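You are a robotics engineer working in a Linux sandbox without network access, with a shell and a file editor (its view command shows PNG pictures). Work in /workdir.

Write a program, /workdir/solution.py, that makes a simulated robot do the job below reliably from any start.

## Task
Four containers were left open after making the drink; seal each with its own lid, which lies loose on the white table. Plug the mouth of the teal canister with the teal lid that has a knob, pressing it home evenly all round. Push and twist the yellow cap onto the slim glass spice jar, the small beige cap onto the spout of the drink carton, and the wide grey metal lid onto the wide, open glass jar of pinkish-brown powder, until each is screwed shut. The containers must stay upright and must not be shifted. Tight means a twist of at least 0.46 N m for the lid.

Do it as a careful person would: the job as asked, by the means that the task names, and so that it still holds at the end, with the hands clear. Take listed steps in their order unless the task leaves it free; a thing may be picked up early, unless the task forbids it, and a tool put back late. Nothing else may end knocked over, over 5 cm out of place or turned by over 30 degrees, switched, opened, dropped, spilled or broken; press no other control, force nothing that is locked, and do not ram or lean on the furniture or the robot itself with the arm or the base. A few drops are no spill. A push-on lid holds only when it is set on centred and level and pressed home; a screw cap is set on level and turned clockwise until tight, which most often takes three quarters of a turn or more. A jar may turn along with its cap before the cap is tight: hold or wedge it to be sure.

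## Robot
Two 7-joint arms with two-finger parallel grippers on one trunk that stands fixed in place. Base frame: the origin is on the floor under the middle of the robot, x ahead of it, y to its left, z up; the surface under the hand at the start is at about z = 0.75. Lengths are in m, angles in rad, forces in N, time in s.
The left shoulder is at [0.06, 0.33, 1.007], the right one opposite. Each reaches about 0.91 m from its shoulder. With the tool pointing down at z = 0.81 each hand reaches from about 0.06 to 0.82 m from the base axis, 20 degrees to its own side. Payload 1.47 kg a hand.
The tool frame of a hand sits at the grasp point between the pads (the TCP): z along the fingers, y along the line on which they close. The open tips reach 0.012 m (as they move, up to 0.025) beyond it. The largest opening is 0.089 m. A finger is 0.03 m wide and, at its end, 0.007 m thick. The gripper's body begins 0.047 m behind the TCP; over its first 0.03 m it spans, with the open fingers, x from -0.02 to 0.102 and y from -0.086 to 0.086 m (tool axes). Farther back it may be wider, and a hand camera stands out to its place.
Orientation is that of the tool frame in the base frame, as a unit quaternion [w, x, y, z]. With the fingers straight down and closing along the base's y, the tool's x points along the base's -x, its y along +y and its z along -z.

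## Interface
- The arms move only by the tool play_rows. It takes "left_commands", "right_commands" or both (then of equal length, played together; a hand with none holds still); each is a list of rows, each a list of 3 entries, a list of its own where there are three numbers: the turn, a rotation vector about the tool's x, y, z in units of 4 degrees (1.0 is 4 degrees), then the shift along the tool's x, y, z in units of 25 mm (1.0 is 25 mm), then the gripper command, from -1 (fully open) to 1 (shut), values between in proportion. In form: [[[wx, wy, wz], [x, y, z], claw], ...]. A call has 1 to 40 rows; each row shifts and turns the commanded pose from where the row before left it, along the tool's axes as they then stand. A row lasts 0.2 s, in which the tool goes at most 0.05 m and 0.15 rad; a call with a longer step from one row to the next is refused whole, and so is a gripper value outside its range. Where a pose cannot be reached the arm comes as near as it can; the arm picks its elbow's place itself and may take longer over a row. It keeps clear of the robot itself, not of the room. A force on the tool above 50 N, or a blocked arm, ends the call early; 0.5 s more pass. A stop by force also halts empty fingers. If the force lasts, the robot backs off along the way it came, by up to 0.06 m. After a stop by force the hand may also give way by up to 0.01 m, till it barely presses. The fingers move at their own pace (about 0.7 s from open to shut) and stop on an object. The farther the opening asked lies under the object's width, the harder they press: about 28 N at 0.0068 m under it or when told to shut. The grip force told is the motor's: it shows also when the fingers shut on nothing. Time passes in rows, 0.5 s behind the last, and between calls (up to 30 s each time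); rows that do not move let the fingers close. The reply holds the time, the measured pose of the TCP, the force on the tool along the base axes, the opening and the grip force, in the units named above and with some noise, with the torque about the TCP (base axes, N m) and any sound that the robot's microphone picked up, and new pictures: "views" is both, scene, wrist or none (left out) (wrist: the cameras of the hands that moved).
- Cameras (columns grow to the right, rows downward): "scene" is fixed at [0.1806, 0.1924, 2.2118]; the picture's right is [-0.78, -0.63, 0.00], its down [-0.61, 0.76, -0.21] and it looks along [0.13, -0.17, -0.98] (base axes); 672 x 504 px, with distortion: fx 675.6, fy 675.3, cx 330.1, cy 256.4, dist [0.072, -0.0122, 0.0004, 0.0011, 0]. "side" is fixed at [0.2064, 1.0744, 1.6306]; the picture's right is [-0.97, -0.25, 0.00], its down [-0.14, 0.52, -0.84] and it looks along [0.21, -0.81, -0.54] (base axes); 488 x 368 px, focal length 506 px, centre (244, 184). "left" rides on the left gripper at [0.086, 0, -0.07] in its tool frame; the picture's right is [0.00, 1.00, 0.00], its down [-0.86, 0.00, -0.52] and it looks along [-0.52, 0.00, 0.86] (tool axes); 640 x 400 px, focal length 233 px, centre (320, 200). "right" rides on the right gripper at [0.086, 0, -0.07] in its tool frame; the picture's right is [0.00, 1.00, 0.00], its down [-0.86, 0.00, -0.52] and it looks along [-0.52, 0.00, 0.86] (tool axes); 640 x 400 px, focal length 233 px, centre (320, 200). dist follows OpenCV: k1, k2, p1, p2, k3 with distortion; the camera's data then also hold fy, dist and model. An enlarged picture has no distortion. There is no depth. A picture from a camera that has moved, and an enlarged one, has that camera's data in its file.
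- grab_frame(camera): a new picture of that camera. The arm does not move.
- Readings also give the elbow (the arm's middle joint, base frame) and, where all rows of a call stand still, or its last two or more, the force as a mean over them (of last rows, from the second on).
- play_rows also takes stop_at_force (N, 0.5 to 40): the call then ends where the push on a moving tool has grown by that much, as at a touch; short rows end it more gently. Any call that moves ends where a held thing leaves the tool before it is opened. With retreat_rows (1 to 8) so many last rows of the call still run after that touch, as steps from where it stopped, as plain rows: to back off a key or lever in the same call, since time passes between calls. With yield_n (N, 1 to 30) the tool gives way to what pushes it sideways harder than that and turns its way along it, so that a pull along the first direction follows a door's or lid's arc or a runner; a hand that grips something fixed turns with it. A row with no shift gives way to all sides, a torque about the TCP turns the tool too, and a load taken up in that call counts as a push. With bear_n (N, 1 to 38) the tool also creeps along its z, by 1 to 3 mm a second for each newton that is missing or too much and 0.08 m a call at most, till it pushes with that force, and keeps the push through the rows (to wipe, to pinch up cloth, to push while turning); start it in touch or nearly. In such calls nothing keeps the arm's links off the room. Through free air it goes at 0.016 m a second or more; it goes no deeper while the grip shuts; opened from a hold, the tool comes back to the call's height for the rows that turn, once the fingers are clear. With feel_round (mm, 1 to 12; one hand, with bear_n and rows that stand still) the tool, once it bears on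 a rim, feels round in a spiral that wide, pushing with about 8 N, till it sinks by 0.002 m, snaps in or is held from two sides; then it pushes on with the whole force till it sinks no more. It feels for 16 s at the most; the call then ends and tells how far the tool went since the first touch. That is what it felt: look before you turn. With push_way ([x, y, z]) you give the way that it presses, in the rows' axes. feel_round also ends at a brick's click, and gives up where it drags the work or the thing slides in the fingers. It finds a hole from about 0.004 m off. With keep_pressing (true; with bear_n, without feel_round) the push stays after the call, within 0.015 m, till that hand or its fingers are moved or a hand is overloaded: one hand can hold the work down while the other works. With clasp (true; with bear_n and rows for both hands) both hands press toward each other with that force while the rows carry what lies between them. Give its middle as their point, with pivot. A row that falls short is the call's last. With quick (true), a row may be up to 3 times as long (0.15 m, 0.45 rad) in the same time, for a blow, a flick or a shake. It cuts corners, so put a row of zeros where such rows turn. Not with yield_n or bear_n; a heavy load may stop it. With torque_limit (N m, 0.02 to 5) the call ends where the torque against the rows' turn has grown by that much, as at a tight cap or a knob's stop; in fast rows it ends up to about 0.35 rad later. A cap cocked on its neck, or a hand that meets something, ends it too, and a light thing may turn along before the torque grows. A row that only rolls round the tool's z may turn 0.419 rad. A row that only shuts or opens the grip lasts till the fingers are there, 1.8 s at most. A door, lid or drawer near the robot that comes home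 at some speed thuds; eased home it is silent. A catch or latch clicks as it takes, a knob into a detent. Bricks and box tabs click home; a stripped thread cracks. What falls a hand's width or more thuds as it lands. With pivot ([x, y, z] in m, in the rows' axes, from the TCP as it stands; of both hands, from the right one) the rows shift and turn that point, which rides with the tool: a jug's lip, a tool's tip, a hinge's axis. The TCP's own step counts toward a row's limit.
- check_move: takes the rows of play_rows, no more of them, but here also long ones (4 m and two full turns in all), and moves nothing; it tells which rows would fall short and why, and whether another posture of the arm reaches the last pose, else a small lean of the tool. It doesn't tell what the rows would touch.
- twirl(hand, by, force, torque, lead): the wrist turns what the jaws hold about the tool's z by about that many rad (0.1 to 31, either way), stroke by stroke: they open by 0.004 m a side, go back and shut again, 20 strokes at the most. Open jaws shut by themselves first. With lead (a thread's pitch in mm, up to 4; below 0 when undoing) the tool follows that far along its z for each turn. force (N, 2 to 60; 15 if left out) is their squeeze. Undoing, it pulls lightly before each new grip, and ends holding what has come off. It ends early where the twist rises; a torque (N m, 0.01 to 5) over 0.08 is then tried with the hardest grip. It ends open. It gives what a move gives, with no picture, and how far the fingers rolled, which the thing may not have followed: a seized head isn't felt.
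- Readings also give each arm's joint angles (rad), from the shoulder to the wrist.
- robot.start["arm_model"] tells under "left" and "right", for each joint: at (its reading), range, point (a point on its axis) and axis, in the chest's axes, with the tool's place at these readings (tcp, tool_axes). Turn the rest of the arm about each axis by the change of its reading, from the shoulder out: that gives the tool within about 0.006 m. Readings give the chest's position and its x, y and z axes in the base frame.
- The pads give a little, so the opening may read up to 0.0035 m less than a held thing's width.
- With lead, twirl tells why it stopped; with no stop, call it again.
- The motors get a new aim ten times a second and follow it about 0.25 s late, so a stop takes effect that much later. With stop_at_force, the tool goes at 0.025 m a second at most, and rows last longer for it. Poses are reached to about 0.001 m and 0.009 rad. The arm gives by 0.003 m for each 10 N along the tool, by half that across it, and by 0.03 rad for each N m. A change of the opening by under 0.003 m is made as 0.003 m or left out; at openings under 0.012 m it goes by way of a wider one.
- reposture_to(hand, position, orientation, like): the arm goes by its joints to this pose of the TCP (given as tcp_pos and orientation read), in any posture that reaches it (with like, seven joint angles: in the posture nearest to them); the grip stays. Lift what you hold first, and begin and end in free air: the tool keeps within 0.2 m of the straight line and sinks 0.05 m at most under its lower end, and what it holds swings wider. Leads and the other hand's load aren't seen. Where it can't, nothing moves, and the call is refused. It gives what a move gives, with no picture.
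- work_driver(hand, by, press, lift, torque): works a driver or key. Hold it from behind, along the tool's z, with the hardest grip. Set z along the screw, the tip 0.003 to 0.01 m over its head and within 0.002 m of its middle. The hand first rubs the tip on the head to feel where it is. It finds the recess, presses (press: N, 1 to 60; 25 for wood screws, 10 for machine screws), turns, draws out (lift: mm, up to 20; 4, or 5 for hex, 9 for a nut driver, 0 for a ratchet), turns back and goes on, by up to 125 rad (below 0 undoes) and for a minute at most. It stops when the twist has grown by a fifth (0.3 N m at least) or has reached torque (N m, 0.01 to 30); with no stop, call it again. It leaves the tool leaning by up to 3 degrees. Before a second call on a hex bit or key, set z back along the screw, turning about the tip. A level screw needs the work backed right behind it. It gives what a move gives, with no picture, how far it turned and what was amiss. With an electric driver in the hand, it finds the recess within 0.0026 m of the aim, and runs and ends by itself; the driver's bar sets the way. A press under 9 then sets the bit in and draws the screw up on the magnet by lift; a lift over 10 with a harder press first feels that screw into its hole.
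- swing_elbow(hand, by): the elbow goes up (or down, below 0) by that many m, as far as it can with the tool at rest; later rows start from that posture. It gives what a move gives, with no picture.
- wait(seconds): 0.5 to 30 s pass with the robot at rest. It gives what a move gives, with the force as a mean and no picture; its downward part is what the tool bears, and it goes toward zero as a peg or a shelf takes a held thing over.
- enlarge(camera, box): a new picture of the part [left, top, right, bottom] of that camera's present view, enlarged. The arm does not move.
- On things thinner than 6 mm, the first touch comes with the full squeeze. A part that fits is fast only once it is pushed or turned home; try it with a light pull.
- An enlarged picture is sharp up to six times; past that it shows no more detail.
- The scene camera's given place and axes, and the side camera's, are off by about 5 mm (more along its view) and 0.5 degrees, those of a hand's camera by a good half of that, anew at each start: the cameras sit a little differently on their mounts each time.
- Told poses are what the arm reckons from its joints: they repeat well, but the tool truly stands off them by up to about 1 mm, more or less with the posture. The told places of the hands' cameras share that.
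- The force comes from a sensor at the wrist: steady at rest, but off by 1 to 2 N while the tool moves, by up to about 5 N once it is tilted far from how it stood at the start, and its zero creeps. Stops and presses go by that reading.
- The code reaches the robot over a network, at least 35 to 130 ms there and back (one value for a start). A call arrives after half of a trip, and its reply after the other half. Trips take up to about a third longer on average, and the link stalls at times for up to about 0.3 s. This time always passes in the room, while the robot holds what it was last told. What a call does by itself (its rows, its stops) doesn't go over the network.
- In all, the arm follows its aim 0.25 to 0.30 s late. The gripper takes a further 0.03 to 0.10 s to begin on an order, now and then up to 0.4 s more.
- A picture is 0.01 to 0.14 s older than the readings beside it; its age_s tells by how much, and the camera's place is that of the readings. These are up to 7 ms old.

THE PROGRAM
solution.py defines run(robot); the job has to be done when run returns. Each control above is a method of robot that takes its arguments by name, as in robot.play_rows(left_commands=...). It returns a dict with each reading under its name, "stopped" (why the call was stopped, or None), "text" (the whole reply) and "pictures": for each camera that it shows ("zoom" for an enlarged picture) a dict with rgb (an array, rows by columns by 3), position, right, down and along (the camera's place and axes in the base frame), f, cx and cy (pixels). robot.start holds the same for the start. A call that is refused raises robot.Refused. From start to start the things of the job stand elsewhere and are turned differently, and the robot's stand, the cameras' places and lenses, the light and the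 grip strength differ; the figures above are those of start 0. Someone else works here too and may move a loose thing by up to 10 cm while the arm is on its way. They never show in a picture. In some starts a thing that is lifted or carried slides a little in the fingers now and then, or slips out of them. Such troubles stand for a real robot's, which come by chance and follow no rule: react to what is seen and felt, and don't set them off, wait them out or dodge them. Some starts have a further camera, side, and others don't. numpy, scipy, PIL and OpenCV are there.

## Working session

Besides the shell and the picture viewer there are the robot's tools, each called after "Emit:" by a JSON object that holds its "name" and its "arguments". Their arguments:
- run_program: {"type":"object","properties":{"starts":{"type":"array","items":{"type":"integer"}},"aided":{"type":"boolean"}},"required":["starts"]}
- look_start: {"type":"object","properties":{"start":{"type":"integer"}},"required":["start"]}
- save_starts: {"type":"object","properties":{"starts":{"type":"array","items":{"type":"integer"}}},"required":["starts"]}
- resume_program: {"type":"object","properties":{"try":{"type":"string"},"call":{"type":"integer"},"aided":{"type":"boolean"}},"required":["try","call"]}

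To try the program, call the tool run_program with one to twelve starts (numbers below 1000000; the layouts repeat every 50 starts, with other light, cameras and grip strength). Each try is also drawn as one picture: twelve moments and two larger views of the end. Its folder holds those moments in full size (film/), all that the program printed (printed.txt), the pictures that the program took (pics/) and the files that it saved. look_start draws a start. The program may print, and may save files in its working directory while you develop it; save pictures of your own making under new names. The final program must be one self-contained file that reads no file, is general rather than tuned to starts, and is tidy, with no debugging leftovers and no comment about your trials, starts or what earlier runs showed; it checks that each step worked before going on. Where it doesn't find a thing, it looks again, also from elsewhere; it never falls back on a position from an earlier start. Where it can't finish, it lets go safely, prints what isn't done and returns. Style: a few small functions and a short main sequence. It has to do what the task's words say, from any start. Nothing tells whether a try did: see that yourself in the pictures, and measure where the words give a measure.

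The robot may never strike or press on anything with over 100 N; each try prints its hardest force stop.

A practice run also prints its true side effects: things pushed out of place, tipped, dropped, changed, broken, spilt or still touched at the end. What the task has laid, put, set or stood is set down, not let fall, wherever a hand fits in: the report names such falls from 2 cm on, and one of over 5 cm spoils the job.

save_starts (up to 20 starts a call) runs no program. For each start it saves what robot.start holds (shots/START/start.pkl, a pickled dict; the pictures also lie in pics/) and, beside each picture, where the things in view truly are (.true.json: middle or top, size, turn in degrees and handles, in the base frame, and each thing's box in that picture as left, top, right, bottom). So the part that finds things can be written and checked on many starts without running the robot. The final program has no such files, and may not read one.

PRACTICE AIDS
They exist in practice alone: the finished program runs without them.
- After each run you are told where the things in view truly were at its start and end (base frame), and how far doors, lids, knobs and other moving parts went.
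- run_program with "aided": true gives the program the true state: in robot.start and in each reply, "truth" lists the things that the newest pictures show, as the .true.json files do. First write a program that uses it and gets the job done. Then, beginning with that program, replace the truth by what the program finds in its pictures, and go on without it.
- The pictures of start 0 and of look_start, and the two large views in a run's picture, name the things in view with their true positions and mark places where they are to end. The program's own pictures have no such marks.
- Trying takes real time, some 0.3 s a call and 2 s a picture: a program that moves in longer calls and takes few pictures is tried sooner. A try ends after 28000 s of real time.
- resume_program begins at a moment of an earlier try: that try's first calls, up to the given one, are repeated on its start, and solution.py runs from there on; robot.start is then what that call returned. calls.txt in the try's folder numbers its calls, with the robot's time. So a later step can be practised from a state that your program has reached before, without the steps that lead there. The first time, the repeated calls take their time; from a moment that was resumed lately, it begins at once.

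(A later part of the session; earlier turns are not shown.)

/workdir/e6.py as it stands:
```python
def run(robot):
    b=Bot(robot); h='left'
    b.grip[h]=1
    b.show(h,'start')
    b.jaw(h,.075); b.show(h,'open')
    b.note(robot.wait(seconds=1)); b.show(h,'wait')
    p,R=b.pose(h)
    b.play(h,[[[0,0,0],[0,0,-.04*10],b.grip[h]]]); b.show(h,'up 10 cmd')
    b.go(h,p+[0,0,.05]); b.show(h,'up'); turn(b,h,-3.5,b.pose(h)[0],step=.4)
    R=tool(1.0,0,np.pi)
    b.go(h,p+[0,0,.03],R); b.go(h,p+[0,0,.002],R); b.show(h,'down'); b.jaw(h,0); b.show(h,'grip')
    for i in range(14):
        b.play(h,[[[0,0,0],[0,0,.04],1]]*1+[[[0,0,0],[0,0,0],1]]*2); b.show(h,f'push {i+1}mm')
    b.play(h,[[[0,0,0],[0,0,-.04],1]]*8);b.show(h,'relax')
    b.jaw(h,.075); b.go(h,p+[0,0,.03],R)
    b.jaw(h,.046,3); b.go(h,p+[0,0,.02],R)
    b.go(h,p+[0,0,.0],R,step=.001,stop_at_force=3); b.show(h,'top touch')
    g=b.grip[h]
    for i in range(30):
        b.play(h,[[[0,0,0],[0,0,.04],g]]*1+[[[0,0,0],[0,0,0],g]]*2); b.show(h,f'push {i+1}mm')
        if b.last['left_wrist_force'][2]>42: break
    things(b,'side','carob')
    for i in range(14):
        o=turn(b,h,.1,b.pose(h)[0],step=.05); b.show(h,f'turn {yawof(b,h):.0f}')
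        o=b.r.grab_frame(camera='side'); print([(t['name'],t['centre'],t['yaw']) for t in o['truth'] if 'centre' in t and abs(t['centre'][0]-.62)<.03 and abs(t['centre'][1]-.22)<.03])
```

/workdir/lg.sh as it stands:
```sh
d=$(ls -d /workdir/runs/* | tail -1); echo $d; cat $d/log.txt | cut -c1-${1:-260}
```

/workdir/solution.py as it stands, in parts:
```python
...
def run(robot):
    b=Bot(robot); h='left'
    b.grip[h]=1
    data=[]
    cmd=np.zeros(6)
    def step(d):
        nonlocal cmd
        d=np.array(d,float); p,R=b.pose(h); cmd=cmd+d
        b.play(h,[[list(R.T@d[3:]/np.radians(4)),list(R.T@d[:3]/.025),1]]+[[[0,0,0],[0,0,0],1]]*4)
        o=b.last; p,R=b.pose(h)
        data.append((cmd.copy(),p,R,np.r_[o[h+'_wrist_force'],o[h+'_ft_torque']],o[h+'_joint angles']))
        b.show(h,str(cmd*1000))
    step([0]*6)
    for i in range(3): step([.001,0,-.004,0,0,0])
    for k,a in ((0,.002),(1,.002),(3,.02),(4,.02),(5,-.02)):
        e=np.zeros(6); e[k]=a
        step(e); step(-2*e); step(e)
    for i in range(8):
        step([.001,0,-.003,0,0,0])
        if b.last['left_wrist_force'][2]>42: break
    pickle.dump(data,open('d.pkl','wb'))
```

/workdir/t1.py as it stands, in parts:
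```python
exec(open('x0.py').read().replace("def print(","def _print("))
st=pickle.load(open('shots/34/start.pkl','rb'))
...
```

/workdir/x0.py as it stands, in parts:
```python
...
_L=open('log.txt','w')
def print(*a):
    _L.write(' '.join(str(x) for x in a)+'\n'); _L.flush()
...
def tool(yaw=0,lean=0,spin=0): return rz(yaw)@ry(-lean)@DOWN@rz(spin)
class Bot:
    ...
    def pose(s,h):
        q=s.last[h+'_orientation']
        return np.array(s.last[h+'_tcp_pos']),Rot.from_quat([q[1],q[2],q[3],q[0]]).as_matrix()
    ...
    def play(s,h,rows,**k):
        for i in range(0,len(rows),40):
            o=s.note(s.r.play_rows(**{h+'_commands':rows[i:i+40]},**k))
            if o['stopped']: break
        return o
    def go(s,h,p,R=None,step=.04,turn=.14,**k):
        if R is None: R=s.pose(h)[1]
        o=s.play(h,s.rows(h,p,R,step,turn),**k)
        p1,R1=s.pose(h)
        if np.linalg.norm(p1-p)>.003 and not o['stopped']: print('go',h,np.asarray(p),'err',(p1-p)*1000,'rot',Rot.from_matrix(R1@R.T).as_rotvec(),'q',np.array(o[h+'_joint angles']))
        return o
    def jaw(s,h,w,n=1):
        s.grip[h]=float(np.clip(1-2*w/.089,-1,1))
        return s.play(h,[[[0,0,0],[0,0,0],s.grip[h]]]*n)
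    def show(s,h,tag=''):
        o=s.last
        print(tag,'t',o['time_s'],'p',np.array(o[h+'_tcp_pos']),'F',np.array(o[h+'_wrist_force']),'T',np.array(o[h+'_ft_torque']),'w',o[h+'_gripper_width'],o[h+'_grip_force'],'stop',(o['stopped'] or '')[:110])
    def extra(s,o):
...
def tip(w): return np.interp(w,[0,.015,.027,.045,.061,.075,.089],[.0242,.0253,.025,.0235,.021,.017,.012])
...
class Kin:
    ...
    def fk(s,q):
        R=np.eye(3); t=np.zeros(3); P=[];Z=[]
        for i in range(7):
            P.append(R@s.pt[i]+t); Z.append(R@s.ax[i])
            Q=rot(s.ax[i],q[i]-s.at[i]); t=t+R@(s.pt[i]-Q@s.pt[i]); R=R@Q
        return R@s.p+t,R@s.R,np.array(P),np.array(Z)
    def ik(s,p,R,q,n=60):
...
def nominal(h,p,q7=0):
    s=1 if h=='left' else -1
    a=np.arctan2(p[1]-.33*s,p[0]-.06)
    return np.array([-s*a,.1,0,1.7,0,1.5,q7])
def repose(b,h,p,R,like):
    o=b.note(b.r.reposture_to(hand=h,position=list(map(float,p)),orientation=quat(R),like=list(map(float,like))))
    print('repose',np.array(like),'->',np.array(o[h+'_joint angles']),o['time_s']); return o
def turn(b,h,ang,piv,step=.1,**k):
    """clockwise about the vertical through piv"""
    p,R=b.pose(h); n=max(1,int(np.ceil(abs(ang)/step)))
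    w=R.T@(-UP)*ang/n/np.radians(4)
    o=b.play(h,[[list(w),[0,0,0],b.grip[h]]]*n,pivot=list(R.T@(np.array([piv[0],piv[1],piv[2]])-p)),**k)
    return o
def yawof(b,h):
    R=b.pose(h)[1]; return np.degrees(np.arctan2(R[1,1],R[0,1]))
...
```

```bash
cd /workdir
cat > e8.py <<'E'
def run(robot):
    b=Bot(robot); h='left'; k=Kin(robot.start,h)
    data=[]
    b.go('right',[.3,-.45,1.15],tool())
    for (x,y,lean,dy) in ((.36,.3,0,0),(.72,.335,.5,0),(.84,.30,.8,0),(.8,.3,.7,.4)):
        a=np.arctan2(y-.33,x-.06); R=tool(a+dy,lean,np.pi)
        c=np.array([x,y,.75]); zt=R[:,2]; p=c-.0242*zt+.015*R[:,0]*(lean>0)+[0,0,.006]
        q=k.ik(p+[0,0,.2],R,nominal(h,p))
        b.jaw(h,0)
        repose(b,h,p+[0,0,.2],R,q)
        b.go(h,p+[0,0,.02],R); b.go(h,p,R); b.go(h,p,R)
        b.show(h,'free'); W0=np.r_[b.last[h+'_wrist_force'],b.last[h+'_ft_torque']]
        cp,cR=b.pose(h)
        def step(d):
            nonlocal cp,cR
            d=np.array(d,float)
            b.play(h,[[list(cR.T@d[3:]/np.radians(4)/3),list(cR.T@d[:3]/.025/3),1]]*3+[[[0,0,0],[0,0,0],1]]*3)
            cp=cp+d[:3]; cR=Rot.from_rotvec(d[3:]).as_matrix()@cR
            o=b.last; p,R=b.pose(h)
            data.append((cp.copy(),cR.copy(),p,R,np.r_[o[h+'_wrist_force'],o[h+'_ft_torque']]-W0,np.array(o[h+'_joint angles'])))
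            b.show(h,str((cp-p)*1000)+str(Rot.from_matrix(cR@R.T).as_rotvec()))
        for i in range(9):
            step([0,0,-.008,0,0,0])
            if np.linalg.norm(b.last['left_wrist_force'])>38 or b.last['stopped']: break
        for d in ([0,.005,0,0,0,0],[0,-.01,0,0,0,0],[0,.005,0,0,0,0],[-.004,0,0,0,0,0],[.004,0,0,0,.03,0],[0,0,0,0,-.03,0]): step(d)
        step([0,0,p[2]-cp[2]+.01,0,0,0]); b.go(h,p+[0,0,.2],R)
    pickle.dump(data,open('d.pkl','wb'))
E
cat x0.py e8.py > solution.py
```

```text
(no output)
```

Emit:
{"name": "run_program", "arguments": {"starts": [5]}}

```text
start 5: the program ran to its end; ended at 117 s after 70 calls; force stops 1, the hardest at 54 N; side effects: none; picture: runs/010_start5/film.png
truly, at the start (base frame, m): canister middle [0.611, -0.203, 0.817], turned 14.0 degrees; spice jar middle [0.644, -0.059, 0.8], turned -40.0 degrees; almond drink carton middle [0.37, -0.21, 0.851], turned -108.0 degrees; carob jar middle [0.522, 0.055, 0.801], turned -88.0 degrees; lid middle [0.529, 0.22, 0.759], turned -90.0 degrees
truly, at the end (base frame, m): canister middle [0.611, -0.203, 0.817], turned 14.0 degrees; spice jar middle [0.644, -0.059, 0.8], turned -40.0 degrees; almond drink carton middle [0.37, -0.21, 0.851], turned -108.0 degrees; carob jar middle [0.522, 0.055, 0.801], turned -88.0 degrees; lid middle [1.0, 0.43, 0.859], turned -82.0 degrees; lid middle [0.609, 0.31, 0.757], turned -90.0 degrees; syrup bottle flip lid middle [1.025, 0.12, 0.921], turned to -0.0 degrees (shut 0.0, open 150.0); almonds jar middle [1.0, 0.43, 0.806], turned -82.0 degrees; kitchen scale tare button middle [0.622, 0.44, 0.769], slid to -0.0 (shut 0.0, open 0.002); kitchen scale middle [0.705, 0.5, 0.759], turned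 -87.0 degrees; syrup bottle middle [1.025, 0.12, 0.833], turned -96.0 degrees; small dish middle [0.804, 0.04, 0.763], turned -90.0 degrees; lid middle [0.529, 0.22, 0.759], turned -90.0 degrees; lid middle [0.679, 0.04, 0.772], turned -90.0 degrees; mug middle [0.935, 0.585, 0.797], turned 60.0 degrees; painted mug middle [0.879, -0.098, 0.801], turned -90.0 degrees
truly, parts that move: kitchen scale tare button slides from 0 (shut) to 2 (open) mm: -0 at the start, -0 to -0 on the way, -0 at the end; syrup bottle flip lid turns from 0 (shut) to 150 (open) degrees: -0 at the start, -0 to -0 on the way, -0 at the end
```

```bash
cd /workdir; sh lg.sh | sed 's/stop $//; s/ w 0.*//; s/ t [0-9.]* p/ p/'
```

```text
/workdir/runs/010_start5
repose [ 0.0996 -0.5992 -0.0001  2.5401  0.      1.2007  0.0001] -> [ 0.117 -0.595 -0.017  2.536 -0.009  1.203  0.007] 7.0
free p [0.3598 0.2998 0.7805] F [-0.1 -0.4  0.7] T [ 0.07 -0.02  0.01]
[-0.7 -0.2 -1.5][-0.0001 -0.002   0.    ] p [0.3605 0.3    0.774 ] F [-1.8  0.1  4.8] T [0.03 0.08 0.  ]
[-0.8 -0.2 -9.4][-0.0023 -0.0059  0.    ] p [0.3606 0.3    0.7739] F [-10.3   1.2  25.7] T [ 0.08  0.21 -0.03]
[ -2.3   0.1 -17.6][-0.0002 -0.004   0.    ] p [0.3621 0.2997 0.7741] F [-3.3  0.1 11.3] T [0.01 0.1  0.  ]
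[ -2.    0.  -17.6][-0.0002 -0.004   0.    ] p [0.3618 0.3048 0.7741] F [-0.6 -2.1  3.3] T [ 0.01 -0.03  0.02]
[ -1.4  -1.2 -17.3][-0.0022 -0.0039  0.    ] p [0.3612 0.296  0.7738] F [-0.6  1.6  4. ] T [ 0.13 -0.02 -0.03]
[ -1.3   0.  -17.5][-0.0002 -0.004   0.    ] p [0.3611 0.2998 0.774 ] F [-0.4 -2.   3.4] T [-0.01 -0.04  0.02]
[ -3.   -1.  -17.5][-0.0001 -0.002   0.    ] p [0.3588 0.3008 0.774 ] F [1.3 0.  3.1] T [ 0.04 -0.05 -0.01]
[  0.3  -0.8 -18. ][-0.0058 -0.0057 -0.0019] p [0.3595 0.3006 0.7745] F [-3.3  0.2  6. ] T [ 0.02 -0.07 -0.01]
[ -0.9  -0.7 -17.6][-0.0002 -0.004  -0.002 ] p [0.3607 0.3005 0.7741] F [-0.9 -0.4  3.5] T [ 0.03 -0.02  0.  ]
[ -1.1  -0.4 -16.8][-0.0002 -0.004  -0.002 ] p [0.3609 0.3002 0.807 ] F [-0.1 -0.4  0.2] T [ 0.06 -0.03  0.  ]
repose [-0.0077  0.3172 -0.0001  1.7781  0.      0.5462 -0.0001] -> [-0.007  0.318 -0.002  1.78  -0.002  0.543  0.003] 32.5
free p [0.7215 0.3348 0.7846] F [0.  0.1 1.6] T [ 0.    0.1  -0.01]
[-0.9 -0.1 -1.3][0. 0. 0.] p [0.7224 0.3349 0.7779] F [-0.1  0.1  4. ] T [-0.01  0.13 -0.01]
[-0.9 -0.1 -9.2][-0.0019  0.0044 -0.0005] p [0.7224 0.3349 0.7778] F [-7.   0.1 15.5] T [0.   0.35 0.01]
[ -1.   -0.1 -17.2][-0.0019  0.0087 -0.0005] p [0.7225 0.3349 0.7778] F [-12.1   0.1  25.9] T [-0.01  0.53 -0.02]
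[ -1.   -0.1 -25.2][-0.0019  0.0107 -0.0005] p [0.7225 0.3349 0.7778] F [-19.3   0.1  37.4] T [-0.02  0.73 -0.02]
[ -1.4   4.8 -25.2][0.0053 0.0126 0.0034] p [0.7229 0.335  0.7778] F [-18.5  -3.9  36.8] T [-0.1   0.66  0.  ]
[ -1.5  -4.9 -25.2][-0.0068  0.0126 -0.0059] p [0.723  0.3347 0.7778] F [-17.5   4.5  36.5] T [ 0.1   0.66 -0.05]
[ -1.7  -0.1 -25.2][-0.0014  0.0107 -0.0024] p [0.7232 0.3349 0.7778] F [-19.    0.   37.2] T [-0.01  0.72  0.02]
[ -5.4  -0.2 -25.2][ 0.0024  0.0189 -0.0014] p [0.7229 0.335  0.7778] F [-10.3   0.4  33.6] T [ 0.03  0.45 -0.01]
[ -2.4  -0.1 -25.2][ 0.0005  0.0096 -0.0019] p [0.7239 0.3349 0.7778] F [-16.4   0.2  36.5] T [-0.05  0.7  -0.02]
[ -1.6   0.  -25. ][ 0.0049  0.0082 -0.0029] p [0.7231 0.3348 0.7776] F [-16.8  -0.1  36.4] T [0.04 0.69 0.01]
[-0.1    -0.1    -0.1711][ 0.0024 -0.0019 -0.0014] p [0.7216 0.3349 0.7946] F [0.  0.2 2.1] T [-0.01  0.14 -0.02]
repose [ 0.0383  0.6147 -0.      1.5124  0.      0.2145 -0.0001] -> [ 0.016  0.616  0.026  1.508 -0.024  0.223  0.012] 59.8
free p [0.8334 0.3007 0.7836] F [0.2 0.  2.2] T [0.02 0.26 0.01]
[-0.6  0.4 -1.3][0.0019 0.0018 0.0008] p [0.834  0.3003 0.7769] F [0.1 0.4 4.1] T [-0.01  0.22 -0.03]
[-0.7  0.4 -9.2][0.0002 0.0081 0.    ] p [0.8341 0.3003 0.7768] F [-5.9  0.9 13.5] T [-0.02  0.36 -0.04]
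[ -1.3   0.6 -17.3][0.0004 0.0171 0.    ] p [0.8347 0.3001 0.7769] F [-10.1   0.6  21.7] T [0.   0.43 0.  ]
[ -2.8   0.5 -25.1][0.0005 0.026  0.0001] p [0.8362 0.3002 0.7767] F [-13.7   0.9  29.4] T [ 0.01  0.48 -0.05]
[ -3.7   0.8 -33. ][0.0008 0.0368 0.0001] p [0.8371 0.2999 0.7766] F [-17.7   0.8  37.5] T [0.04 0.56 0.  ]
[ -3.8   5.6 -33. ][0.0081 0.0366 0.0032] p [0.8372 0.3001 0.7766] F [-17.3  -3.7  37.1] T [-0.06  0.52 -0.03]
[ -4.   -4.1 -33. ][-0.0006  0.0386 -0.007 ] p [0.8374 0.2998 0.7766] F [-16.8   3.3  37.2] T [0.11 0.51 0.01]
[ -4.    0.8 -33. ][ 0.0031  0.0367 -0.0054] p [0.8374 0.2999 0.7766] F [-18.9   0.3  38.7] T [0.05 0.57 0.03]
[ -7.8   0.8 -32.9][ 0.0051  0.0475 -0.0046] p [0.8372 0.2999 0.7765] F [-7.9 -0.6 34.3] T [0.02 0.31 0.05]
[ -4.7   0.5 -33.1][ 0.0062  0.0407 -0.004 ] p [0.8381 0.3002 0.7767] F [-16.2   0.9  37.5] T [ 0.03  0.49 -0.01]
[ -3.9   0.6 -32.8][ 0.0068  0.0385 -0.0039] p [0.8373 0.3001 0.7764] F [-16.7   0.8  38.3] T [0.02 0.58 0.  ]
[-1.2    -0.5     0.7206][ 0.0061  0.0017 -0.004 ] p [0.8346 0.3012 0.7929] F [0.5 0.  2.5] T [0.02 0.3  0.  ]
repose [ 0.2239  0.5393 -0.1755  1.5303 -0.4485  0.4804  0.7984] -> [ 0.234  0.541 -0.185  1.524 -0.44   0.489  0.794] 89.6
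free p [0.7958 0.2978 0.784 ] F [0.9 0.2 2. ] T [-0.09  0.26  0.01]
[-0.1 -0.2 -1.8][ 0.0003  0.002  -0.0017] p [0.7959 0.298  0.7778] F [-0.6  0.3  4.9] T [-0.05  0.32  0.03]
[-0.9 -0.2 -9.8][0.0016 0.0124 0.0018] p [0.7967 0.298  0.7778] F [-4.9  0.8 13.8] T [-0.07  0.39  0.01]
[ -1.1  -0.2 -17.7][ 0.0014  0.0169 -0.0002] p [0.7969 0.298  0.7777] F [-11.    1.7  23.7] T [-0.05  0.53  0.01]
[ -1.7  -0.2 -25.7][0.0021 0.0235 0.0005] p [0.7975 0.298  0.7777] F [-14.6   2.1  31.6] T [-0.03  0.59  0.03]
[ -2.7   0.  -33.5][0.0014 0.0279 0.0004] p [0.7985 0.2978 0.7775] F [-20.8   2.3  41.7] T [0.01 0.72 0.05]
[ -2.7   4.8 -33.5][0.0077 0.0309 0.0051] p [0.7985 0.298  0.7775] F [-19.7  -1.3  42.1] T [-0.1   0.68  0.05]
[ -3.   -4.8 -33.5][-0.004   0.0295 -0.0036] p [0.7988 0.2976 0.7775] F [-19.6   6.1  41.6] T [0.09 0.69 0.01]
[ -3.    0.  -33.5][ 0.0016  0.0305 -0.0016] p [0.7988 0.2978 0.7775] F [-20.1   2.1  42.5] T [0.01 0.69 0.08]
[ -6.7  -0.1 -33.4][0.0035 0.0411 0.    ] p [0.7985 0.2979 0.7774] F [-10.6   2.1  39.3] T [0.01 0.45 0.07]
[ -3.7  -0.1 -33.7][ 0.007   0.0306 -0.0014] p [0.7995 0.2979 0.7777] F [-17.1   2.   40.9] T [0.02 0.7  0.01]
[ -3.1   0.3 -33.6][0.0007 0.0277 0.0023] p [0.7989 0.2975 0.7776] F [-18.3   2.   42.3] T [0.01 0.7  0.02]
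[ 0.6    -0.9    -0.3276][0.0016 0.0015 0.0011] p [0.7952 0.2987 0.7945] F [0.9 0.  2. ] T [-0.06  0.28  0.03]
```

```bash
cd /workdir
cat > t2.py <<'E'
exec(open('x0.py').read().replace("def print(","def _print("))
from scipy.optimize import least_squares
st=pickle.load(open('shots/5/start.pkl','rb')); k=Kin(st,'left')
D=pickle.load(open('runs/010_start5/d.pkl','rb'))
D=[d for i,d in enumerate(D) if (i==1 or i>9) and d[4][2]>5]
def res(c,show=False):
    r=[]
    for cp,cR,p,R,W,q in D:
        p0,R0,P,Z=k.fk(q); J=np.vstack([np.cross(Z,p0-P).T,Z.T])
        dq=-c*(J.T@W)
        p1,R1,_,_=k.fk(q+dq)
        e=np.r_[(p1-p0)-(cp-p),.2*(Rot.from_matrix(R1@R0.T).as_rotvec()-Rot.from_matrix(cR@R.T).as_rotvec())]*1000
        r.append(e)
        if show: print(e.round(1),(J.T@W).round(1))
    return np.concatenate(r)
s=least_squares(res,np.ones(7)/500,x_scale=1e-3); print(1/s.x,np.sqrt(np.mean(s.fun**2))); res(s.x,1)
E
python3 t2.py | head -24
```

```text
[  385.1557   358.5289 -7187.1064  -371.8816   -65.7831 -1180.4824    18.3473] 1.5449165295775393
[-0.6  0.3  6.2  0.8  3.3  0.2] [-0.1 -4.9 -0.1 -1.4 -0.   0.9 -0. ]
[-0.5  0.  -0.9  0.4  1.5 -0. ] [-0.1 -7.3 -0.  -2.9  0.  -1.1  0. ]
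[-1.4 -0.  -0.4  0.3  2.4  0.1] [ -0.  -12.9   0.   -5.1  -0.   -1.9  -0. ]
[-3.3 -0.1 -0.9  0.3  4.2  0.1] [ -0.1 -18.7   0.   -6.8   0.   -2.6   0. ]
[-2.7 -1.  -0.5 -0.8  3.6 -0.5] [  2.6 -18.5   2.9  -7.   -0.2  -2.7   0.1]
[-2.2  0.3 -0.2  0.7  3.4  1. ] [ -3.  -18.6  -3.1  -7.3   0.2  -2.9  -0.1]
[-2.5 -0.1 -0.8  0.3  4.1  0.3] [ -0.1 -18.6  -0.   -6.9   0.   -2.7   0. ]
[ 4.3 -0.3  2.4 -0.7  0.9  0.3] [ -0.2 -18.5  -0.1  -9.3  -0.   -3.9  -0. ]
[-1.  -0.2 -0.2 -0.2  3.9  0.3] [ -0.1 -18.8  -0.   -7.7   0.   -2.7   0. ]
[-1.9 -0.1 -0.2 -1.1  4.2  0.6] [  0.  -18.6   0.2  -7.5  -0.   -2.9  -0. ]
[-0.7 -1.1 -1.5 -0.1  0.3 -0. ] [-0.5 -7.2 -0.4 -3.4  0.1 -1.8 -0. ]
[-1.2 -0.7 -1.2  0.  -0.2 -0.1] [ -0.2 -12.6  -0.1  -6.1   0.1  -3.2   0. ]
[-0.8 -0.8 -0.8 -0.2 -0.7  0.2] [ -0.2 -17.7  -0.2  -8.7   0.1  -4.5  -0. ]
[-1.2 -0.8 -0.7 -0.1 -1.6  0.1] [ -0.1 -23.   -0.1 -11.3   0.1  -6.   -0. ]
[-0.7  0.3 -0.4 -0.4 -1.7 -0.4] [  3.4 -22.9   2.9 -11.4  -0.5  -6.1   0. ]
[-0.9  0.9 -0.4 -0.6 -2.1  1.6] [ -2.  -23.   -2.  -11.4   0.4  -6.   -0.1]
[-1.1 -0.  -1.8 -0.4 -1.4  1.2] [  0.3 -23.7   0.1 -11.5   0.   -6.1  -0. ]
[ 4.9  0.5  1.9 -0.6 -4.9  1. ] [  0.7 -23.1   0.4 -13.3   0.   -6.6   0. ]
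[ 0.1 -0.7 -0.7 -1.3 -2.5  0.9] [ -0.2 -23.5  -0.2 -11.9   0.1  -6.   -0. ]
[-0.9 -0.6 -1.6 -1.3 -1.9  0.8] [ -0.1 -23.9  -0.1 -12.    0.1  -6.3   0. ]
[-0.2 -0.1  0.2  0.1 -0.7 -0.2] [-0.3 -6.9 -2.  -3.   0.2 -0.7 -0. ]
[-1.5 -0.5  0.1  0.5 -0.1  0.3] [ -0.7 -12.3  -3.8  -5.    0.4  -1.1  -0.1]
[-1.7 -0.7  1.7  0.7 -0.2  0.2] [ -0.9 -17.   -5.3  -7.1   0.6  -1.6  -0.1]
```

```bash
cd /workdir; cat > t2.py <<'E'
exec(open('x0.py').read().replace("def print(","def _print("))
from scipy.optimize import least_squares
st=pickle.load(open('shots/5/start.pkl','rb')); k=Kin(st,'left')
D=pickle.load(open('runs/010_start5/d.pkl','rb'))
D=[d for i,d in enumerate(D) if (i==1 or i>9) and d[4][2]>5]
def res(c,show=False):
    r=[]
    for cp,cR,p,R,W,q in D:
        p0,R0,P,Z=k.fk(q); J=np.vstack([np.cross(Z,p0-P).T,Z.T])
        dq=-c[[0,0,1,1,1,2,2]]*(J.T@W)
        p1,R1,_,_=k.fk(q+dq)
        a=-R@(c[[3,3,4]]*(R.T@W[:3])); b=-c[5]*W[3:]
        e=np.r_[(p1-p0)+a-(cp-p),.2*(Rot.from_matrix(R1@R0.T).as_rotvec()+b-Rot.from_matrix(cR@R.T).as_rotvec())]*1000
        r.append(e)
        if show: print(e.round(1),(J.T@W).round(1))
    return np.concatenate(r)
s=least_squares(res,np.ones(6)/500,x_scale=1e-3,loss='soft_l1'); print(1/s.x,s.x,np.sqrt(np.mean(s.fun**2))); res(s.x,1)
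E
python3 t2.py | head -22
```

```text
[1254.955   699.7223  942.3843 7387.6685 3146.6315   47.2173] [0.0008 0.0014 0.0011 0.0001 0.0003 0.0212] 0.6398327788356992
[ 0.4  0.1 -0.2  0.5  1.2  0.1] [-0.1 -4.9 -0.1 -1.4 -0.   0.9 -0. ]
[-0.1  0.  -1.   0.4  0.3 -0. ] [-0.1 -7.3 -0.  -2.9  0.  -1.1  0. ]
[-0.8  0.  -0.7  0.4  0.3  0.1] [ -0.  -12.9   0.   -5.1  -0.   -1.9  -0. ]
[-1.  -0.  -0.6  0.4  0.7  0.1] [ -0.1 -18.7   0.   -6.8   0.   -2.6   0. ]
[-0.9 -0.5 -0.5 -0.3  0.7  0.3] [  2.6 -18.5   2.9  -7.   -0.2  -2.7   0.1]
[-1.2 -0.1 -0.6  0.4  0.8  0.2] [ -3.  -18.6  -3.1  -7.3   0.2  -2.9  -0.1]
[-0.4 -0.  -0.6  0.3  0.7  0.3] [ -0.1 -18.6  -0.   -6.9   0.   -2.7   0. ]
[-0.2 -0.3 -0.5 -0.7  1.2  0.2] [ -0.2 -18.5  -0.1  -9.3  -0.   -3.9  -0. ]
[-1.  -0.1 -0.9  0.1  1.3  0.4] [ -0.1 -18.8  -0.   -7.7   0.   -2.7   0. ]
[-1.4 -0.  -0.8 -1.2  1.6  0.5] [  0.  -18.6   0.2  -7.5  -0.   -2.9  -0. ]
[-0.2 -1.  -1.2  0.2  0.5  0.1] [-0.5 -7.2 -0.4 -3.4  0.1 -1.8 -0. ]
[-0.3 -0.7 -0.8  0.2  0.3  0. ] [ -0.2 -12.6  -0.1  -6.1   0.1  -3.2   0. ]
[ 0.3 -0.7 -0.3  0.2  0.1  0.2] [ -0.2 -17.7  -0.2  -8.7   0.1  -4.5  -0. ]
[ 0.3 -0.7  0.   0.1 -0.5  0. ] [ -0.1 -23.   -0.1 -11.3   0.1  -6.   -0. ]
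[ 0.4 -0.3  0.1 -0.4 -0.3  0.6] [  3.4 -22.9   2.9 -11.4  -0.5  -6.1   0. ]
[ 0.2  1.3  0.1 -0.3 -0.6  0.8] [ -2.  -23.   -2.  -11.4   0.4  -6.   -0.1]
[ 0.8 -0.1 -0.9 -0.3 -0.3  1.1] [  0.3 -23.7   0.1 -11.5   0.   -6.1  -0. ]
[ 0.8  0.5  0.  -0.5 -0.8  1. ] [  0.7 -23.1   0.4 -13.3   0.   -6.6   0. ]
[ 0.4 -0.6 -0.6 -1.  -0.7  0.9] [ -0.2 -23.5  -0.2 -11.9   0.1  -6.   -0. ]
[-0.2 -0.5 -1.3 -1.  -0.5  0.8] [ -0.1 -23.9  -0.1 -12.    0.1  -6.3   0. ]
[-0.   0.1  0.1 -0.2 -0.9 -0.4] [-0.3 -6.9 -2.  -3.   0.2 -0.7 -0. ]
```

```bash
cd /workdir
grep -h -o '"name": "carob jar", "centre": [^]]*]' shots/{29,12,8}/pics/000_scene.true.json
cat >> x0.py <<'E'
KJ=np.array([1255,1255,700,700,700,940,940.])
def compliance(k,q):
    p,R,P,Z=k.fk(np.array(q)); J=np.vstack([np.cross(Z,p-P).T,Z.T])
    C=J/KJ@J.T; C[:3,:3]+=R@np.diag([.00015,.00015,.0003])@R.T; C[3:,3:]+=.025*np.eye(3)
    return C
def wrench(b,h): return np.r_[b.last[h+'_wrist_force'],b.last[h+'_ft_torque']]
def nudge(b,h,d,n=3,still=2,**kw):
    p,R=b.pose(h); d=np.array(d,float)
    n=max(n,int(np.linalg.norm(d[:3])/.004)+1)
    return b.play(h,[[list(R.T@d[3:]/np.radians(4)/n),list(R.T@d[:3]/.025/n),b.grip[h]]]*n+[[[0,0,0],[0,0,0],b.grip[h]]]*still,**kw)
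def at_corner(c,R,w,x=0):
    out=np.array([R[0,0],R[1,0],0]); out/=np.linalg.norm(out)
    return np.asarray(c)+x*out-R@[-.015,0,tip(w)]
def near(b,J,cam='scene'):
    o=b.r.grab_frame(camera=cam); print('     ',[(t['name'],t['centre'],t['yaw'],t['tilt']) for t in o['truth'] if 'yaw' in t and np.hypot(t['centre'][0]-J[0],t['centre'][1]-J[1])<.03])
def exact(b,h,p,R):
    b.go(h,p,R)
    p1,R1=b.pose(h)
    if np.linalg.norm(p1-p)>.0008: b.go(h,p,R)
E
cat > e9.py <<'E'
def run(robot):
    b=Bot(robot); h='left'; k=Kin(robot.start,h)
    b.go('right',[.3,-.45,1.15],tool())
    y=np.array([.617,.36,.752]); J=np.array(b.truth['carob']['centre'][:2]+[.853]); lean=.95; A=.33
    R=tool(0,lean,np.pi); p=at_corner(y,R,.061)
    repose(b,h,p+[0,0,.25],R,k.ik(p+[0,0,.25],R,nominal(h,p)))
    b.jaw(h,.08,2)
    b.go(h,p+[0,0,.03],R); b.go(h,p,R,step=.01); b.show(h,'at')
    b.jaw(h,0); b.show(h,'grip')
    b.go(h,p+[0,0,.17],R,views='wrist'); b.show(h,'lift')
    a=np.arctan2(J[1]-.33,J[0]-.06)
    R=tool(a+A,lean,np.pi); p=at_corner(J+[0,0,.002],R,.061)
    b.go(h,p+[0,0,.05],R); exact(b,h,p+[0,0,.003],R); b.show(h,'over'); W0=wrench(b,h)
    o=b.go(h,p-[0,0,.02],R,step=.001,stop_at_force=4,views='wrist'); b.show(h,'touch'); near(b,J)
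    z=b.pose(h)[0][2]
    for s in range(9):
        C=compliance(k,b.last[h+'_joint angles'])
        d=-C@np.r_[0,0,9,np.cross(J-b.pose(h)[0],[0,0,9]),][:6]
        nudge(b,h,d); b.show(h,'press'); print('   ',wrench(b,h)-W0)
        o=turn(b,h,2*A,J,step=.06,torque_limit=.13); b.show(h,f'turn {yawof(b,h):.0f}'); near(b,J)
        done=o['stopped']
        z=b.pose(h)[0][2]
        nudge(b,h,-d); b.jaw(h,.075); b.show(h,'open')
        if done: break
        R=tool(a+A,lean,np.pi); p=at_corner(J,R,.061); p[2]=z
        turn(b,h,-2*A,J,step=.14); exact(b,h,p,R); b.jaw(h,0); b.show(h,'grip')
E
cat x0.py e9.py > solution.py
```

```text
"name": "carob jar", "centre": [0.933, 0.316, 0.801]
"name": "carob jar", "centre": [0.904, 0.248, 0.801]
"name": "carob jar", "centre": [0.874, 0.236, 0.801]
```

Emit:
{"name": "run_program", "arguments": {"starts": [29], "aided": true}}

```text
start 29: the program ran to its end; ended at 44 s after 25 calls; force stops 0; side effects: none; picture: runs/011_start29/film.png
truly, at the start (base frame, m): canister middle [0.333, 0.112, 0.817], turned 154.0 degrees; spice jar middle [0.773, 0.198, 0.8], turned 106.0 degrees; almond drink carton middle [0.366, -0.032, 0.851], turned -142.0 degrees; carob jar middle [0.933, 0.316, 0.801], turned 1.0 degrees; lid middle [0.537, 0.27, 0.759], turned -90.0 degrees
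truly, at the end (base frame, m): canister middle [0.333, 0.112, 0.817], turned 154.0 degrees; spice jar middle [0.773, 0.198, 0.8], turned 106.0 degrees; almond drink carton middle [0.366, -0.032, 0.851], turned -142.0 degrees; carob jar middle [0.936, 0.314, 0.801], turned -7.0 degrees; lid middle [0.936, 0.314, 0.852], turned -118.0 degrees; syrup bottle flip lid middle [0.975, 0.17, 0.921], turned to -0.0 degrees (shut 0.0, open 150.0); syrup bottle middle [0.975, 0.17, 0.833], turned -96.0 degrees; lid middle [0.95, 0.48, 0.859], turned -82.0 degrees; almonds jar middle [0.95, 0.48, 0.806], turned -82.0 degrees; small dish middle [0.812, 0.09, 0.763], turned -90.0 degrees; mug middle [0.885, 0.635, 0.797], turned 60.0 degrees; lid middle [0.687, 0.09, 0.772], turned -90.0 degrees; painted mug middle [0.887, -0.048, 0.801], turned -90.0 degrees; kitchen scale middle [0.655, 0.55, 0.759], turned -87.0 degrees; lid middle [0.537, 0.27, 0.759], turned -90.0 degrees; kitchen scale tare button middle [0.572, 0.49, 0.769], slid to -0.0 (shut 0.0, open 0.002)
truly, parts that move: kitchen scale tare button slides from 0 (shut) to 2 (open) mm: -0 at the start, -0 to -0 on the way, -0 at the end; syrup bottle flip lid turns from 0 (shut) to 150 (open) degrees: -0 at the start, -0 to -0 on the way, -0 at the end
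```

```bash
cd /workdir; sh lg.sh | sed 's/stop $//; s/ t [0-9.]* p/ p/'
```

```text
/workdir/runs/011_start29
repose [ 0.4776 -0.1546 -0.5009  2.5151  0.154  -0.19   -0.2218] -> [ 0.492 -0.155 -0.504  2.512  0.197 -0.185 -0.262] 6.2
at p [0.6084 0.3602 0.7763] F [ 0.3  0.2 -0.5] T [ 0.   -0.03 -0.05] w 0.08 0.0 
grip p [0.6084 0.3601 0.7765] F [ 0.3  0.2 -0.4] T [ 0.01 -0.03 -0.03] w 0.0612 27.7 
lift p [0.6092 0.3584 0.9465] F [ 0.2 -1.1 -0.7] T [ 0.11 -0.06  0.1 ] w 0.0612 27.7 
over p [0.925  0.3141 0.8821] F [-0.3 -0.7 -0.7] T [ 0.11 -0.08  0.05] w 0.0608 27.3 
touch p [0.9259 0.3137 0.8707] F [ 0.7 -0.4  0.3] T [ 0.08 -0.04  0.05] w 0.0608 26.4 stop stopped in row 18 (left hand): the force on the tool changed by as much as was asked; the commanded pose now l
      [('carob jar', [0.932, 0.315, 0.801], 1.0, 0), ('lid', [0.932, 0.315, 0.852], -78.0, 0)]
press p [0.9257 0.3139 0.8706] F [1.4 0.2 9. ] T [ 0.06 -0.05  0.04] w 0.0608 26.4 
    [ 1.7   0.9   9.7  -0.05  0.03 -0.01]
turn -110 p [0.9248 0.3191 0.8704] F [-0.1 -1.7  9.4] T [0.03 0.   0.01] w 0.0608 26.4 
      [('carob jar', [0.931, 0.316, 0.802], -8.0, 0), ('lid', [0.931, 0.316, 0.852], -115.0, 0)]
open p [0.9261 0.3196 0.8705] F [ 0.6  0.2 -0.9] T [-0.04 -0.04 -0.07] w 0.0748 0.0 
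grip p [0.925  0.3136 0.8703] F [-1.1  0.5  0.2] T [0.08 0.   0.01] w 0.0604 27.6 
press p [0.9248 0.3138 0.8703] F [-0.8  2.   8.7] T [ 0.11 -0.13  0.06] w 0.0604 27.5 
    [-0.5   2.7   9.4   0.   -0.05  0.01]
turn -76 p [0.9251 0.3133 0.8698] F [ 0.2 -1.4 -1.1] T [-0.02 -0.08  0.01] w 0.0604 27.6 stop stopped in row 3 (left hand): the torque grew by the amount asked; the commanded pose is now the measured one
      [('carob jar', [0.932, 0.315, 0.802], -8.0, 0), ('lid', [0.932, 0.315, 0.852], -119.0, 0)]
open p [0.9272 0.3132 0.8815] F [ 0.1 -0.2 -0.6] T [ 0.05 -0.06  0.01] w 0.0748 0.0 
```

```bash
cd /workdir
python3 - <<'E'
s=open('/workdir/e9.py').read()
s=s[:s.index("    for s in range(9):")]+'''    for s in range(10):
        C=compliance(k,b.last[h+'_joint angles']); F=[0,0,5 if s==0 else 13]
        d=-C@np.r_[F,np.cross(J-b.pose(h)[0],F)]
        nudge(b,h,d); W0b=wrench(b,h)-W0
        for j in range(2): turn(b,h,A,J,step=.06)
        W1=wrench(b,h); z=b.pose(h)[0][2]; p1=b.pose(h)[0]
        nudge(b,h,-d); b.jaw(h,.075); W1=W1-wrench(b,h)
        tz=W1[5]+np.cross(p1-J,W1[:3])[2]
        print(s,W0b,W1,'tz %.3f'%tz,z); near(b,J)
        R=tool(a+A,lean,np.pi); p=at_corner(J,R,.061); p[2]=z
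        turn(b,h,-2*A,J,step=.14); exact(b,h,p,R); W0=wrench(b,h)
        if tz>.125: break
        b.jaw(h,0)
'''
open('/workdir/e9.py','w').write(s)
E
cat x0.py e9.py > solution.py
```

```text
(no output)
```

Emit:
{"name": "run_program", "arguments": {"starts": [29], "aided": true}}

```text
start 29: the program ran to its end; ended at 167 s after 107 calls; force stops 0; side effects: carob jar/cap is still touched; picture: runs/012_start29/film.png
truly, at the start (base frame, m): canister middle [0.333, 0.112, 0.817], turned 154.0 degrees; spice jar middle [0.773, 0.198, 0.8], turned 106.0 degrees; almond drink carton middle [0.366, -0.032, 0.851], turned -142.0 degrees; carob jar middle [0.933, 0.316, 0.801], turned 1.0 degrees; lid middle [0.537, 0.27, 0.759], turned -90.0 degrees
truly, at the end (base frame, m): canister middle [0.333, 0.112, 0.817], turned 154.0 degrees; spice jar middle [0.773, 0.198, 0.8], turned 106.0 degrees; almond drink carton middle [0.366, -0.032, 0.851], turned -142.0 degrees; carob jar middle [0.934, 0.317, 0.802], turned -132.0 degrees; lid middle [0.934, 0.316, 0.85], turned -91.0 degrees; syrup bottle middle [0.975, 0.17, 0.833], turned -96.0 degrees; syrup bottle flip lid middle [0.975, 0.17, 0.921], turned to -0.0 degrees (shut 0.0, open 150.0); lid middle [0.95, 0.48, 0.859], turned -82.0 degrees; almonds jar middle [0.95, 0.48, 0.806], turned -82.0 degrees; small dish middle [0.812, 0.09, 0.763], turned -90.0 degrees; mug middle [0.885, 0.635, 0.797], turned 60.0 degrees; lid middle [0.687, 0.09, 0.772], turned -90.0 degrees; painted mug middle [0.887, -0.048, 0.801], turned -90.0 degrees; kitchen scale middle [0.655, 0.55, 0.759], turned -87.0 degrees; lid middle [0.537, 0.27, 0.759], turned -90.0 degrees; kitchen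 scale tare button middle [0.572, 0.49, 0.769], slid to -0.0 (shut 0.0, open 0.002)
truly, parts that move: kitchen scale tare button slides from 0 (shut) to 2 (open) mm: -0 at the start, -0 to -0 on the way, -0 at the end; syrup bottle flip lid turns from 0 (shut) to 150 (open) degrees: -0 at the start, -0 to -0 on the way, -0 at the end
```

```bash
cd /workdir; sh lg.sh | sed 's/stop $//; s/ t [0-9.]* p/ p/' | tail -n +6; tail -1 $(ls -d runs/* | tail -1)/calls.txt
```

```text
over p [0.9247 0.3131 0.8813] F [-0.2 -0.2 -0.6] T [ 0.05 -0.09  0.  ] w 0.0612 28.1 
touch p [0.9244 0.3136 0.8708] F [-0.4 -0.5  0. ] T [ 0.09 -0.1   0.07] w 0.0612 27.6 stop stopped in row 16 (left hand): the force on the tool changed by as much as was asked; the commanded pose now l
      [('carob jar', [0.932, 0.316, 0.802], 1.0, 0), ('lid', [0.932, 0.316, 0.852], -72.0, 0)]
0 [-1.5   0.2   5.4  -0.03  0.08  0.06] [ 0.1  -0.9   5.9  -0.12  0.01  0.03] tz 0.037 0.8705
      [('carob jar', [0.933, 0.315, 0.801], -27.0, 0), ('lid', [0.933, 0.315, 0.852], -110.0, 0)]
1 [-1.6   0.9  13.2  -0.04 -0.16  0.07] [ 0.6  -2.3  13.5  -0.01 -0.16  0.01] tz 0.026 0.8701
      [('carob jar', [0.933, 0.316, 0.801], -31.0, 0), ('lid', [0.933, 0.316, 0.852], -148.0, 0)]
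2 [ 1.3   2.1  12.6  -0.15 -0.11 -0.05] [-2.9  -1.7  13.4   0.01 -0.1   0.04] tz 0.066 0.87
      [('carob jar', [0.933, 0.315, 0.801], -39.0, 0), ('lid', [0.933, 0.315, 0.851], 174.0, 0)]
3 [-3.   -1.   14.3   0.04  0.    0.03] [-2.1  -2.1  13.8  -0.03 -0.17  0.  ] tz 0.028 0.8694
      [('carob jar', [0.933, 0.316, 0.801], -46.0, 0), ('lid', [0.933, 0.316, 0.851], 136.0, 0)]
4 [ 0.    2.9  12.3  -0.02 -0.1   0.02] [ 0.5  -2.2  12.2   0.07 -0.16  0.02] tz 0.038 0.8686
      [('carob jar', [0.932, 0.313, 0.801], -58.0, 0), ('lid', [0.932, 0.313, 0.851], 98.0, 0)]
5 [ 1.4  -1.5  13.4   0.26  0.    0.03] [-2.9  -1.7  16.    0.03  0.11 -0.04] tz -0.012 0.8696
      [('carob jar', [0.93, 0.316, 0.801], -68.0, 0), ('lid', [0.93, 0.316, 0.85], 60.0, 0)]
6 [-1.6   1.6  14.1  -0.14 -0.24 -0.03] [ 2.   -2.4  14.9  -0.2  -0.07  0.  ] tz 0.009 0.8698
      [('carob jar', [0.931, 0.318, 0.801], -73.0, 0), ('lid', [0.931, 0.318, 0.85], 22.0, 0)]
7 [-0.5   3.2  14.5  -0.04 -0.18  0.  ] [ 2.2  -0.7  14.3  -0.37  0.    0.05] tz 0.047 0.8703
      [('carob jar', [0.933, 0.317, 0.801], -76.0, 0), ('lid', [0.933, 0.317, 0.849], -16.0, 0)]
8 [-0.5   2.4  14.7  -0.13 -0.11  0.02] [-3.7  -2.9  16.2  -0.1  -0.01  0.04] tz 0.074 0.8707
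      [('carob jar', [0.933, 0.315, 0.801], -96.0, 0), ('lid', [0.933, 0.315, 0.849], -54.0, 0)]
9 [-0.9   0.3  13.1  -0.02 -0.13  0.04] [-0.8   0.   14.4  -0.05 -0.05  0.08] tz 0.085 0.8706
      [('carob jar', [0.933, 0.317, 0.801], -132.0, 0), ('lid', [0.933, 0.317, 0.849], -91.0, 0)]
107 167.4 s play_rows
```

```bash
cd /workdir; cat > e10.py <<'E'
def run(robot):
    b=Bot(robot); h='left'; k=Kin(robot.start,h); b.grip[h]=1-2*.075/.089
    J=np.array([.934,.3165,.857]); lean=.95; A=.3; w=.048
    a=np.arctan2(J[1]-.33,J[0]-.06)
    p,R=b.pose(h); b.go(h,p+[0,0,.03],R); b.jaw(h,w,3)
    R=tool(a-A,lean,np.pi); p=at_corner(J,R,w)
    exact(b,h,p+[0,0,.01],R); Wb=wrench(b,h); b.show(h,'end bias')
    R=tool(a+A,lean,np.pi); p=at_corner(J,R,w)
    exact(b,h,p+[0,0,.01],R); Wa=wrench(b,h); b.show(h,'over'); near(b,J)
    b.go(h,p-[0,0,.01],R,step=.001,stop_at_force=3); b.show(h,'touch'); J[2]=(b.pose(h)[0]+R@[-.015,0,tip(w)])[2]; print(J)
    def atJ(f=0):
        W=wrench(b,h)-(Wa+(Wb-Wa)*f); W[3:]+=np.cross(b.pose(h)[0]-J,W[:3]); return W
    def servo(N,f,gain=1):
        e=np.array([0,0,N,0,0,0])-atJ(f); e[5]=0; e[4]=0; e[3]*=.5
        e[3:]+=np.cross(J-b.pose(h)[0],e[:3])
        return -gain*compliance(k,b.last[h+'_joint angles'])@e
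    for N in (15,30,42,46,46):
        nudge(b,h,servo(N,0)); print(N,atJ(),b.pose(h)[0]+R@[-.015,0,tip(w)],b.last[h+'_gripper_width'],b.last[h+'_grip_force'],b.last['stopped'])
    near(b,J)
    n=10
    for i in range(n):
        turn(b,h,2*A/n,J,step=.02); f=(i+1)/n
        print('turn',atJ(f),b.pose(h)[0]+b.pose(h)[1]@[-.015,0,tip(w)],b.last[h+'_gripper_width'],b.last['stopped']); near(b,J)
        nudge(b,h,servo(46,f,.7),n=1,still=1)
E
cat x0.py e10.py > solution.py
```

```text
(no output)
```

Emit:
{"name": "resume_program", "arguments": {"try": "012_start29", "call": 107, "aided": true}}

```text
start 29: the program ran to its end; ended at 253 s after 44 calls; force stops 0; side effects: carob jar/cap is still touched; picture: runs/013_start29/film.png
truly, at the start (base frame, m): canister middle [0.333, 0.112, 0.817], turned 154.0 degrees; spice jar middle [0.773, 0.198, 0.8], turned 106.0 degrees; almond drink carton middle [0.366, -0.032, 0.851], turned -142.0 degrees; carob jar middle [0.933, 0.316, 0.801], turned 1.0 degrees; lid middle [0.537, 0.27, 0.759], turned -90.0 degrees
truly, at the end (base frame, m): canister middle [0.333, 0.112, 0.817], turned 154.0 degrees; spice jar middle [0.773, 0.198, 0.8], turned 106.0 degrees; almond drink carton middle [0.366, -0.032, 0.851], turned -142.0 degrees; carob jar middle [0.938, 0.326, 0.803], turned -156.0 degrees; lid middle [0.94, 0.327, 0.85], turned -116.0 degrees; syrup bottle flip lid middle [0.975, 0.17, 0.921], turned to -0.0 degrees (shut 0.0, open 150.0); lid middle [0.95, 0.48, 0.859], turned -82.0 degrees; syrup bottle middle [0.975, 0.17, 0.833], turned -96.0 degrees; almonds jar middle [0.95, 0.48, 0.806], turned -82.0 degrees; small dish middle [0.812, 0.09, 0.763], turned -90.0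 degrees; mug middle [0.885, 0.635, 0.797], turned 60.0 degrees; lid middle [0.687, 0.09, 0.772], turned -90.0 degrees; painted mug middle [0.887, -0.048, 0.801], turned -90.0 degrees; kitchen scale middle [0.655, 0.55, 0.759], turned -87.0 degrees; kitchen scale tare button middle [0.572, 0.49, 0.769], slid to -0.0 (shut 0.0, open 0.002); lid middle [0.537, 0.27, 0.759], turned -90.0 degrees
truly, parts that move: kitchen scale tare button slides from 0 (shut) to 2 (open) mm: -0 at the start, -0 to -0 on the way, -0 at the end; syrup bottle flip lid turns from 0 (shut) to 150 (open) degrees: -0 at the start, -0 to -0 on the way, -0 at the end
```

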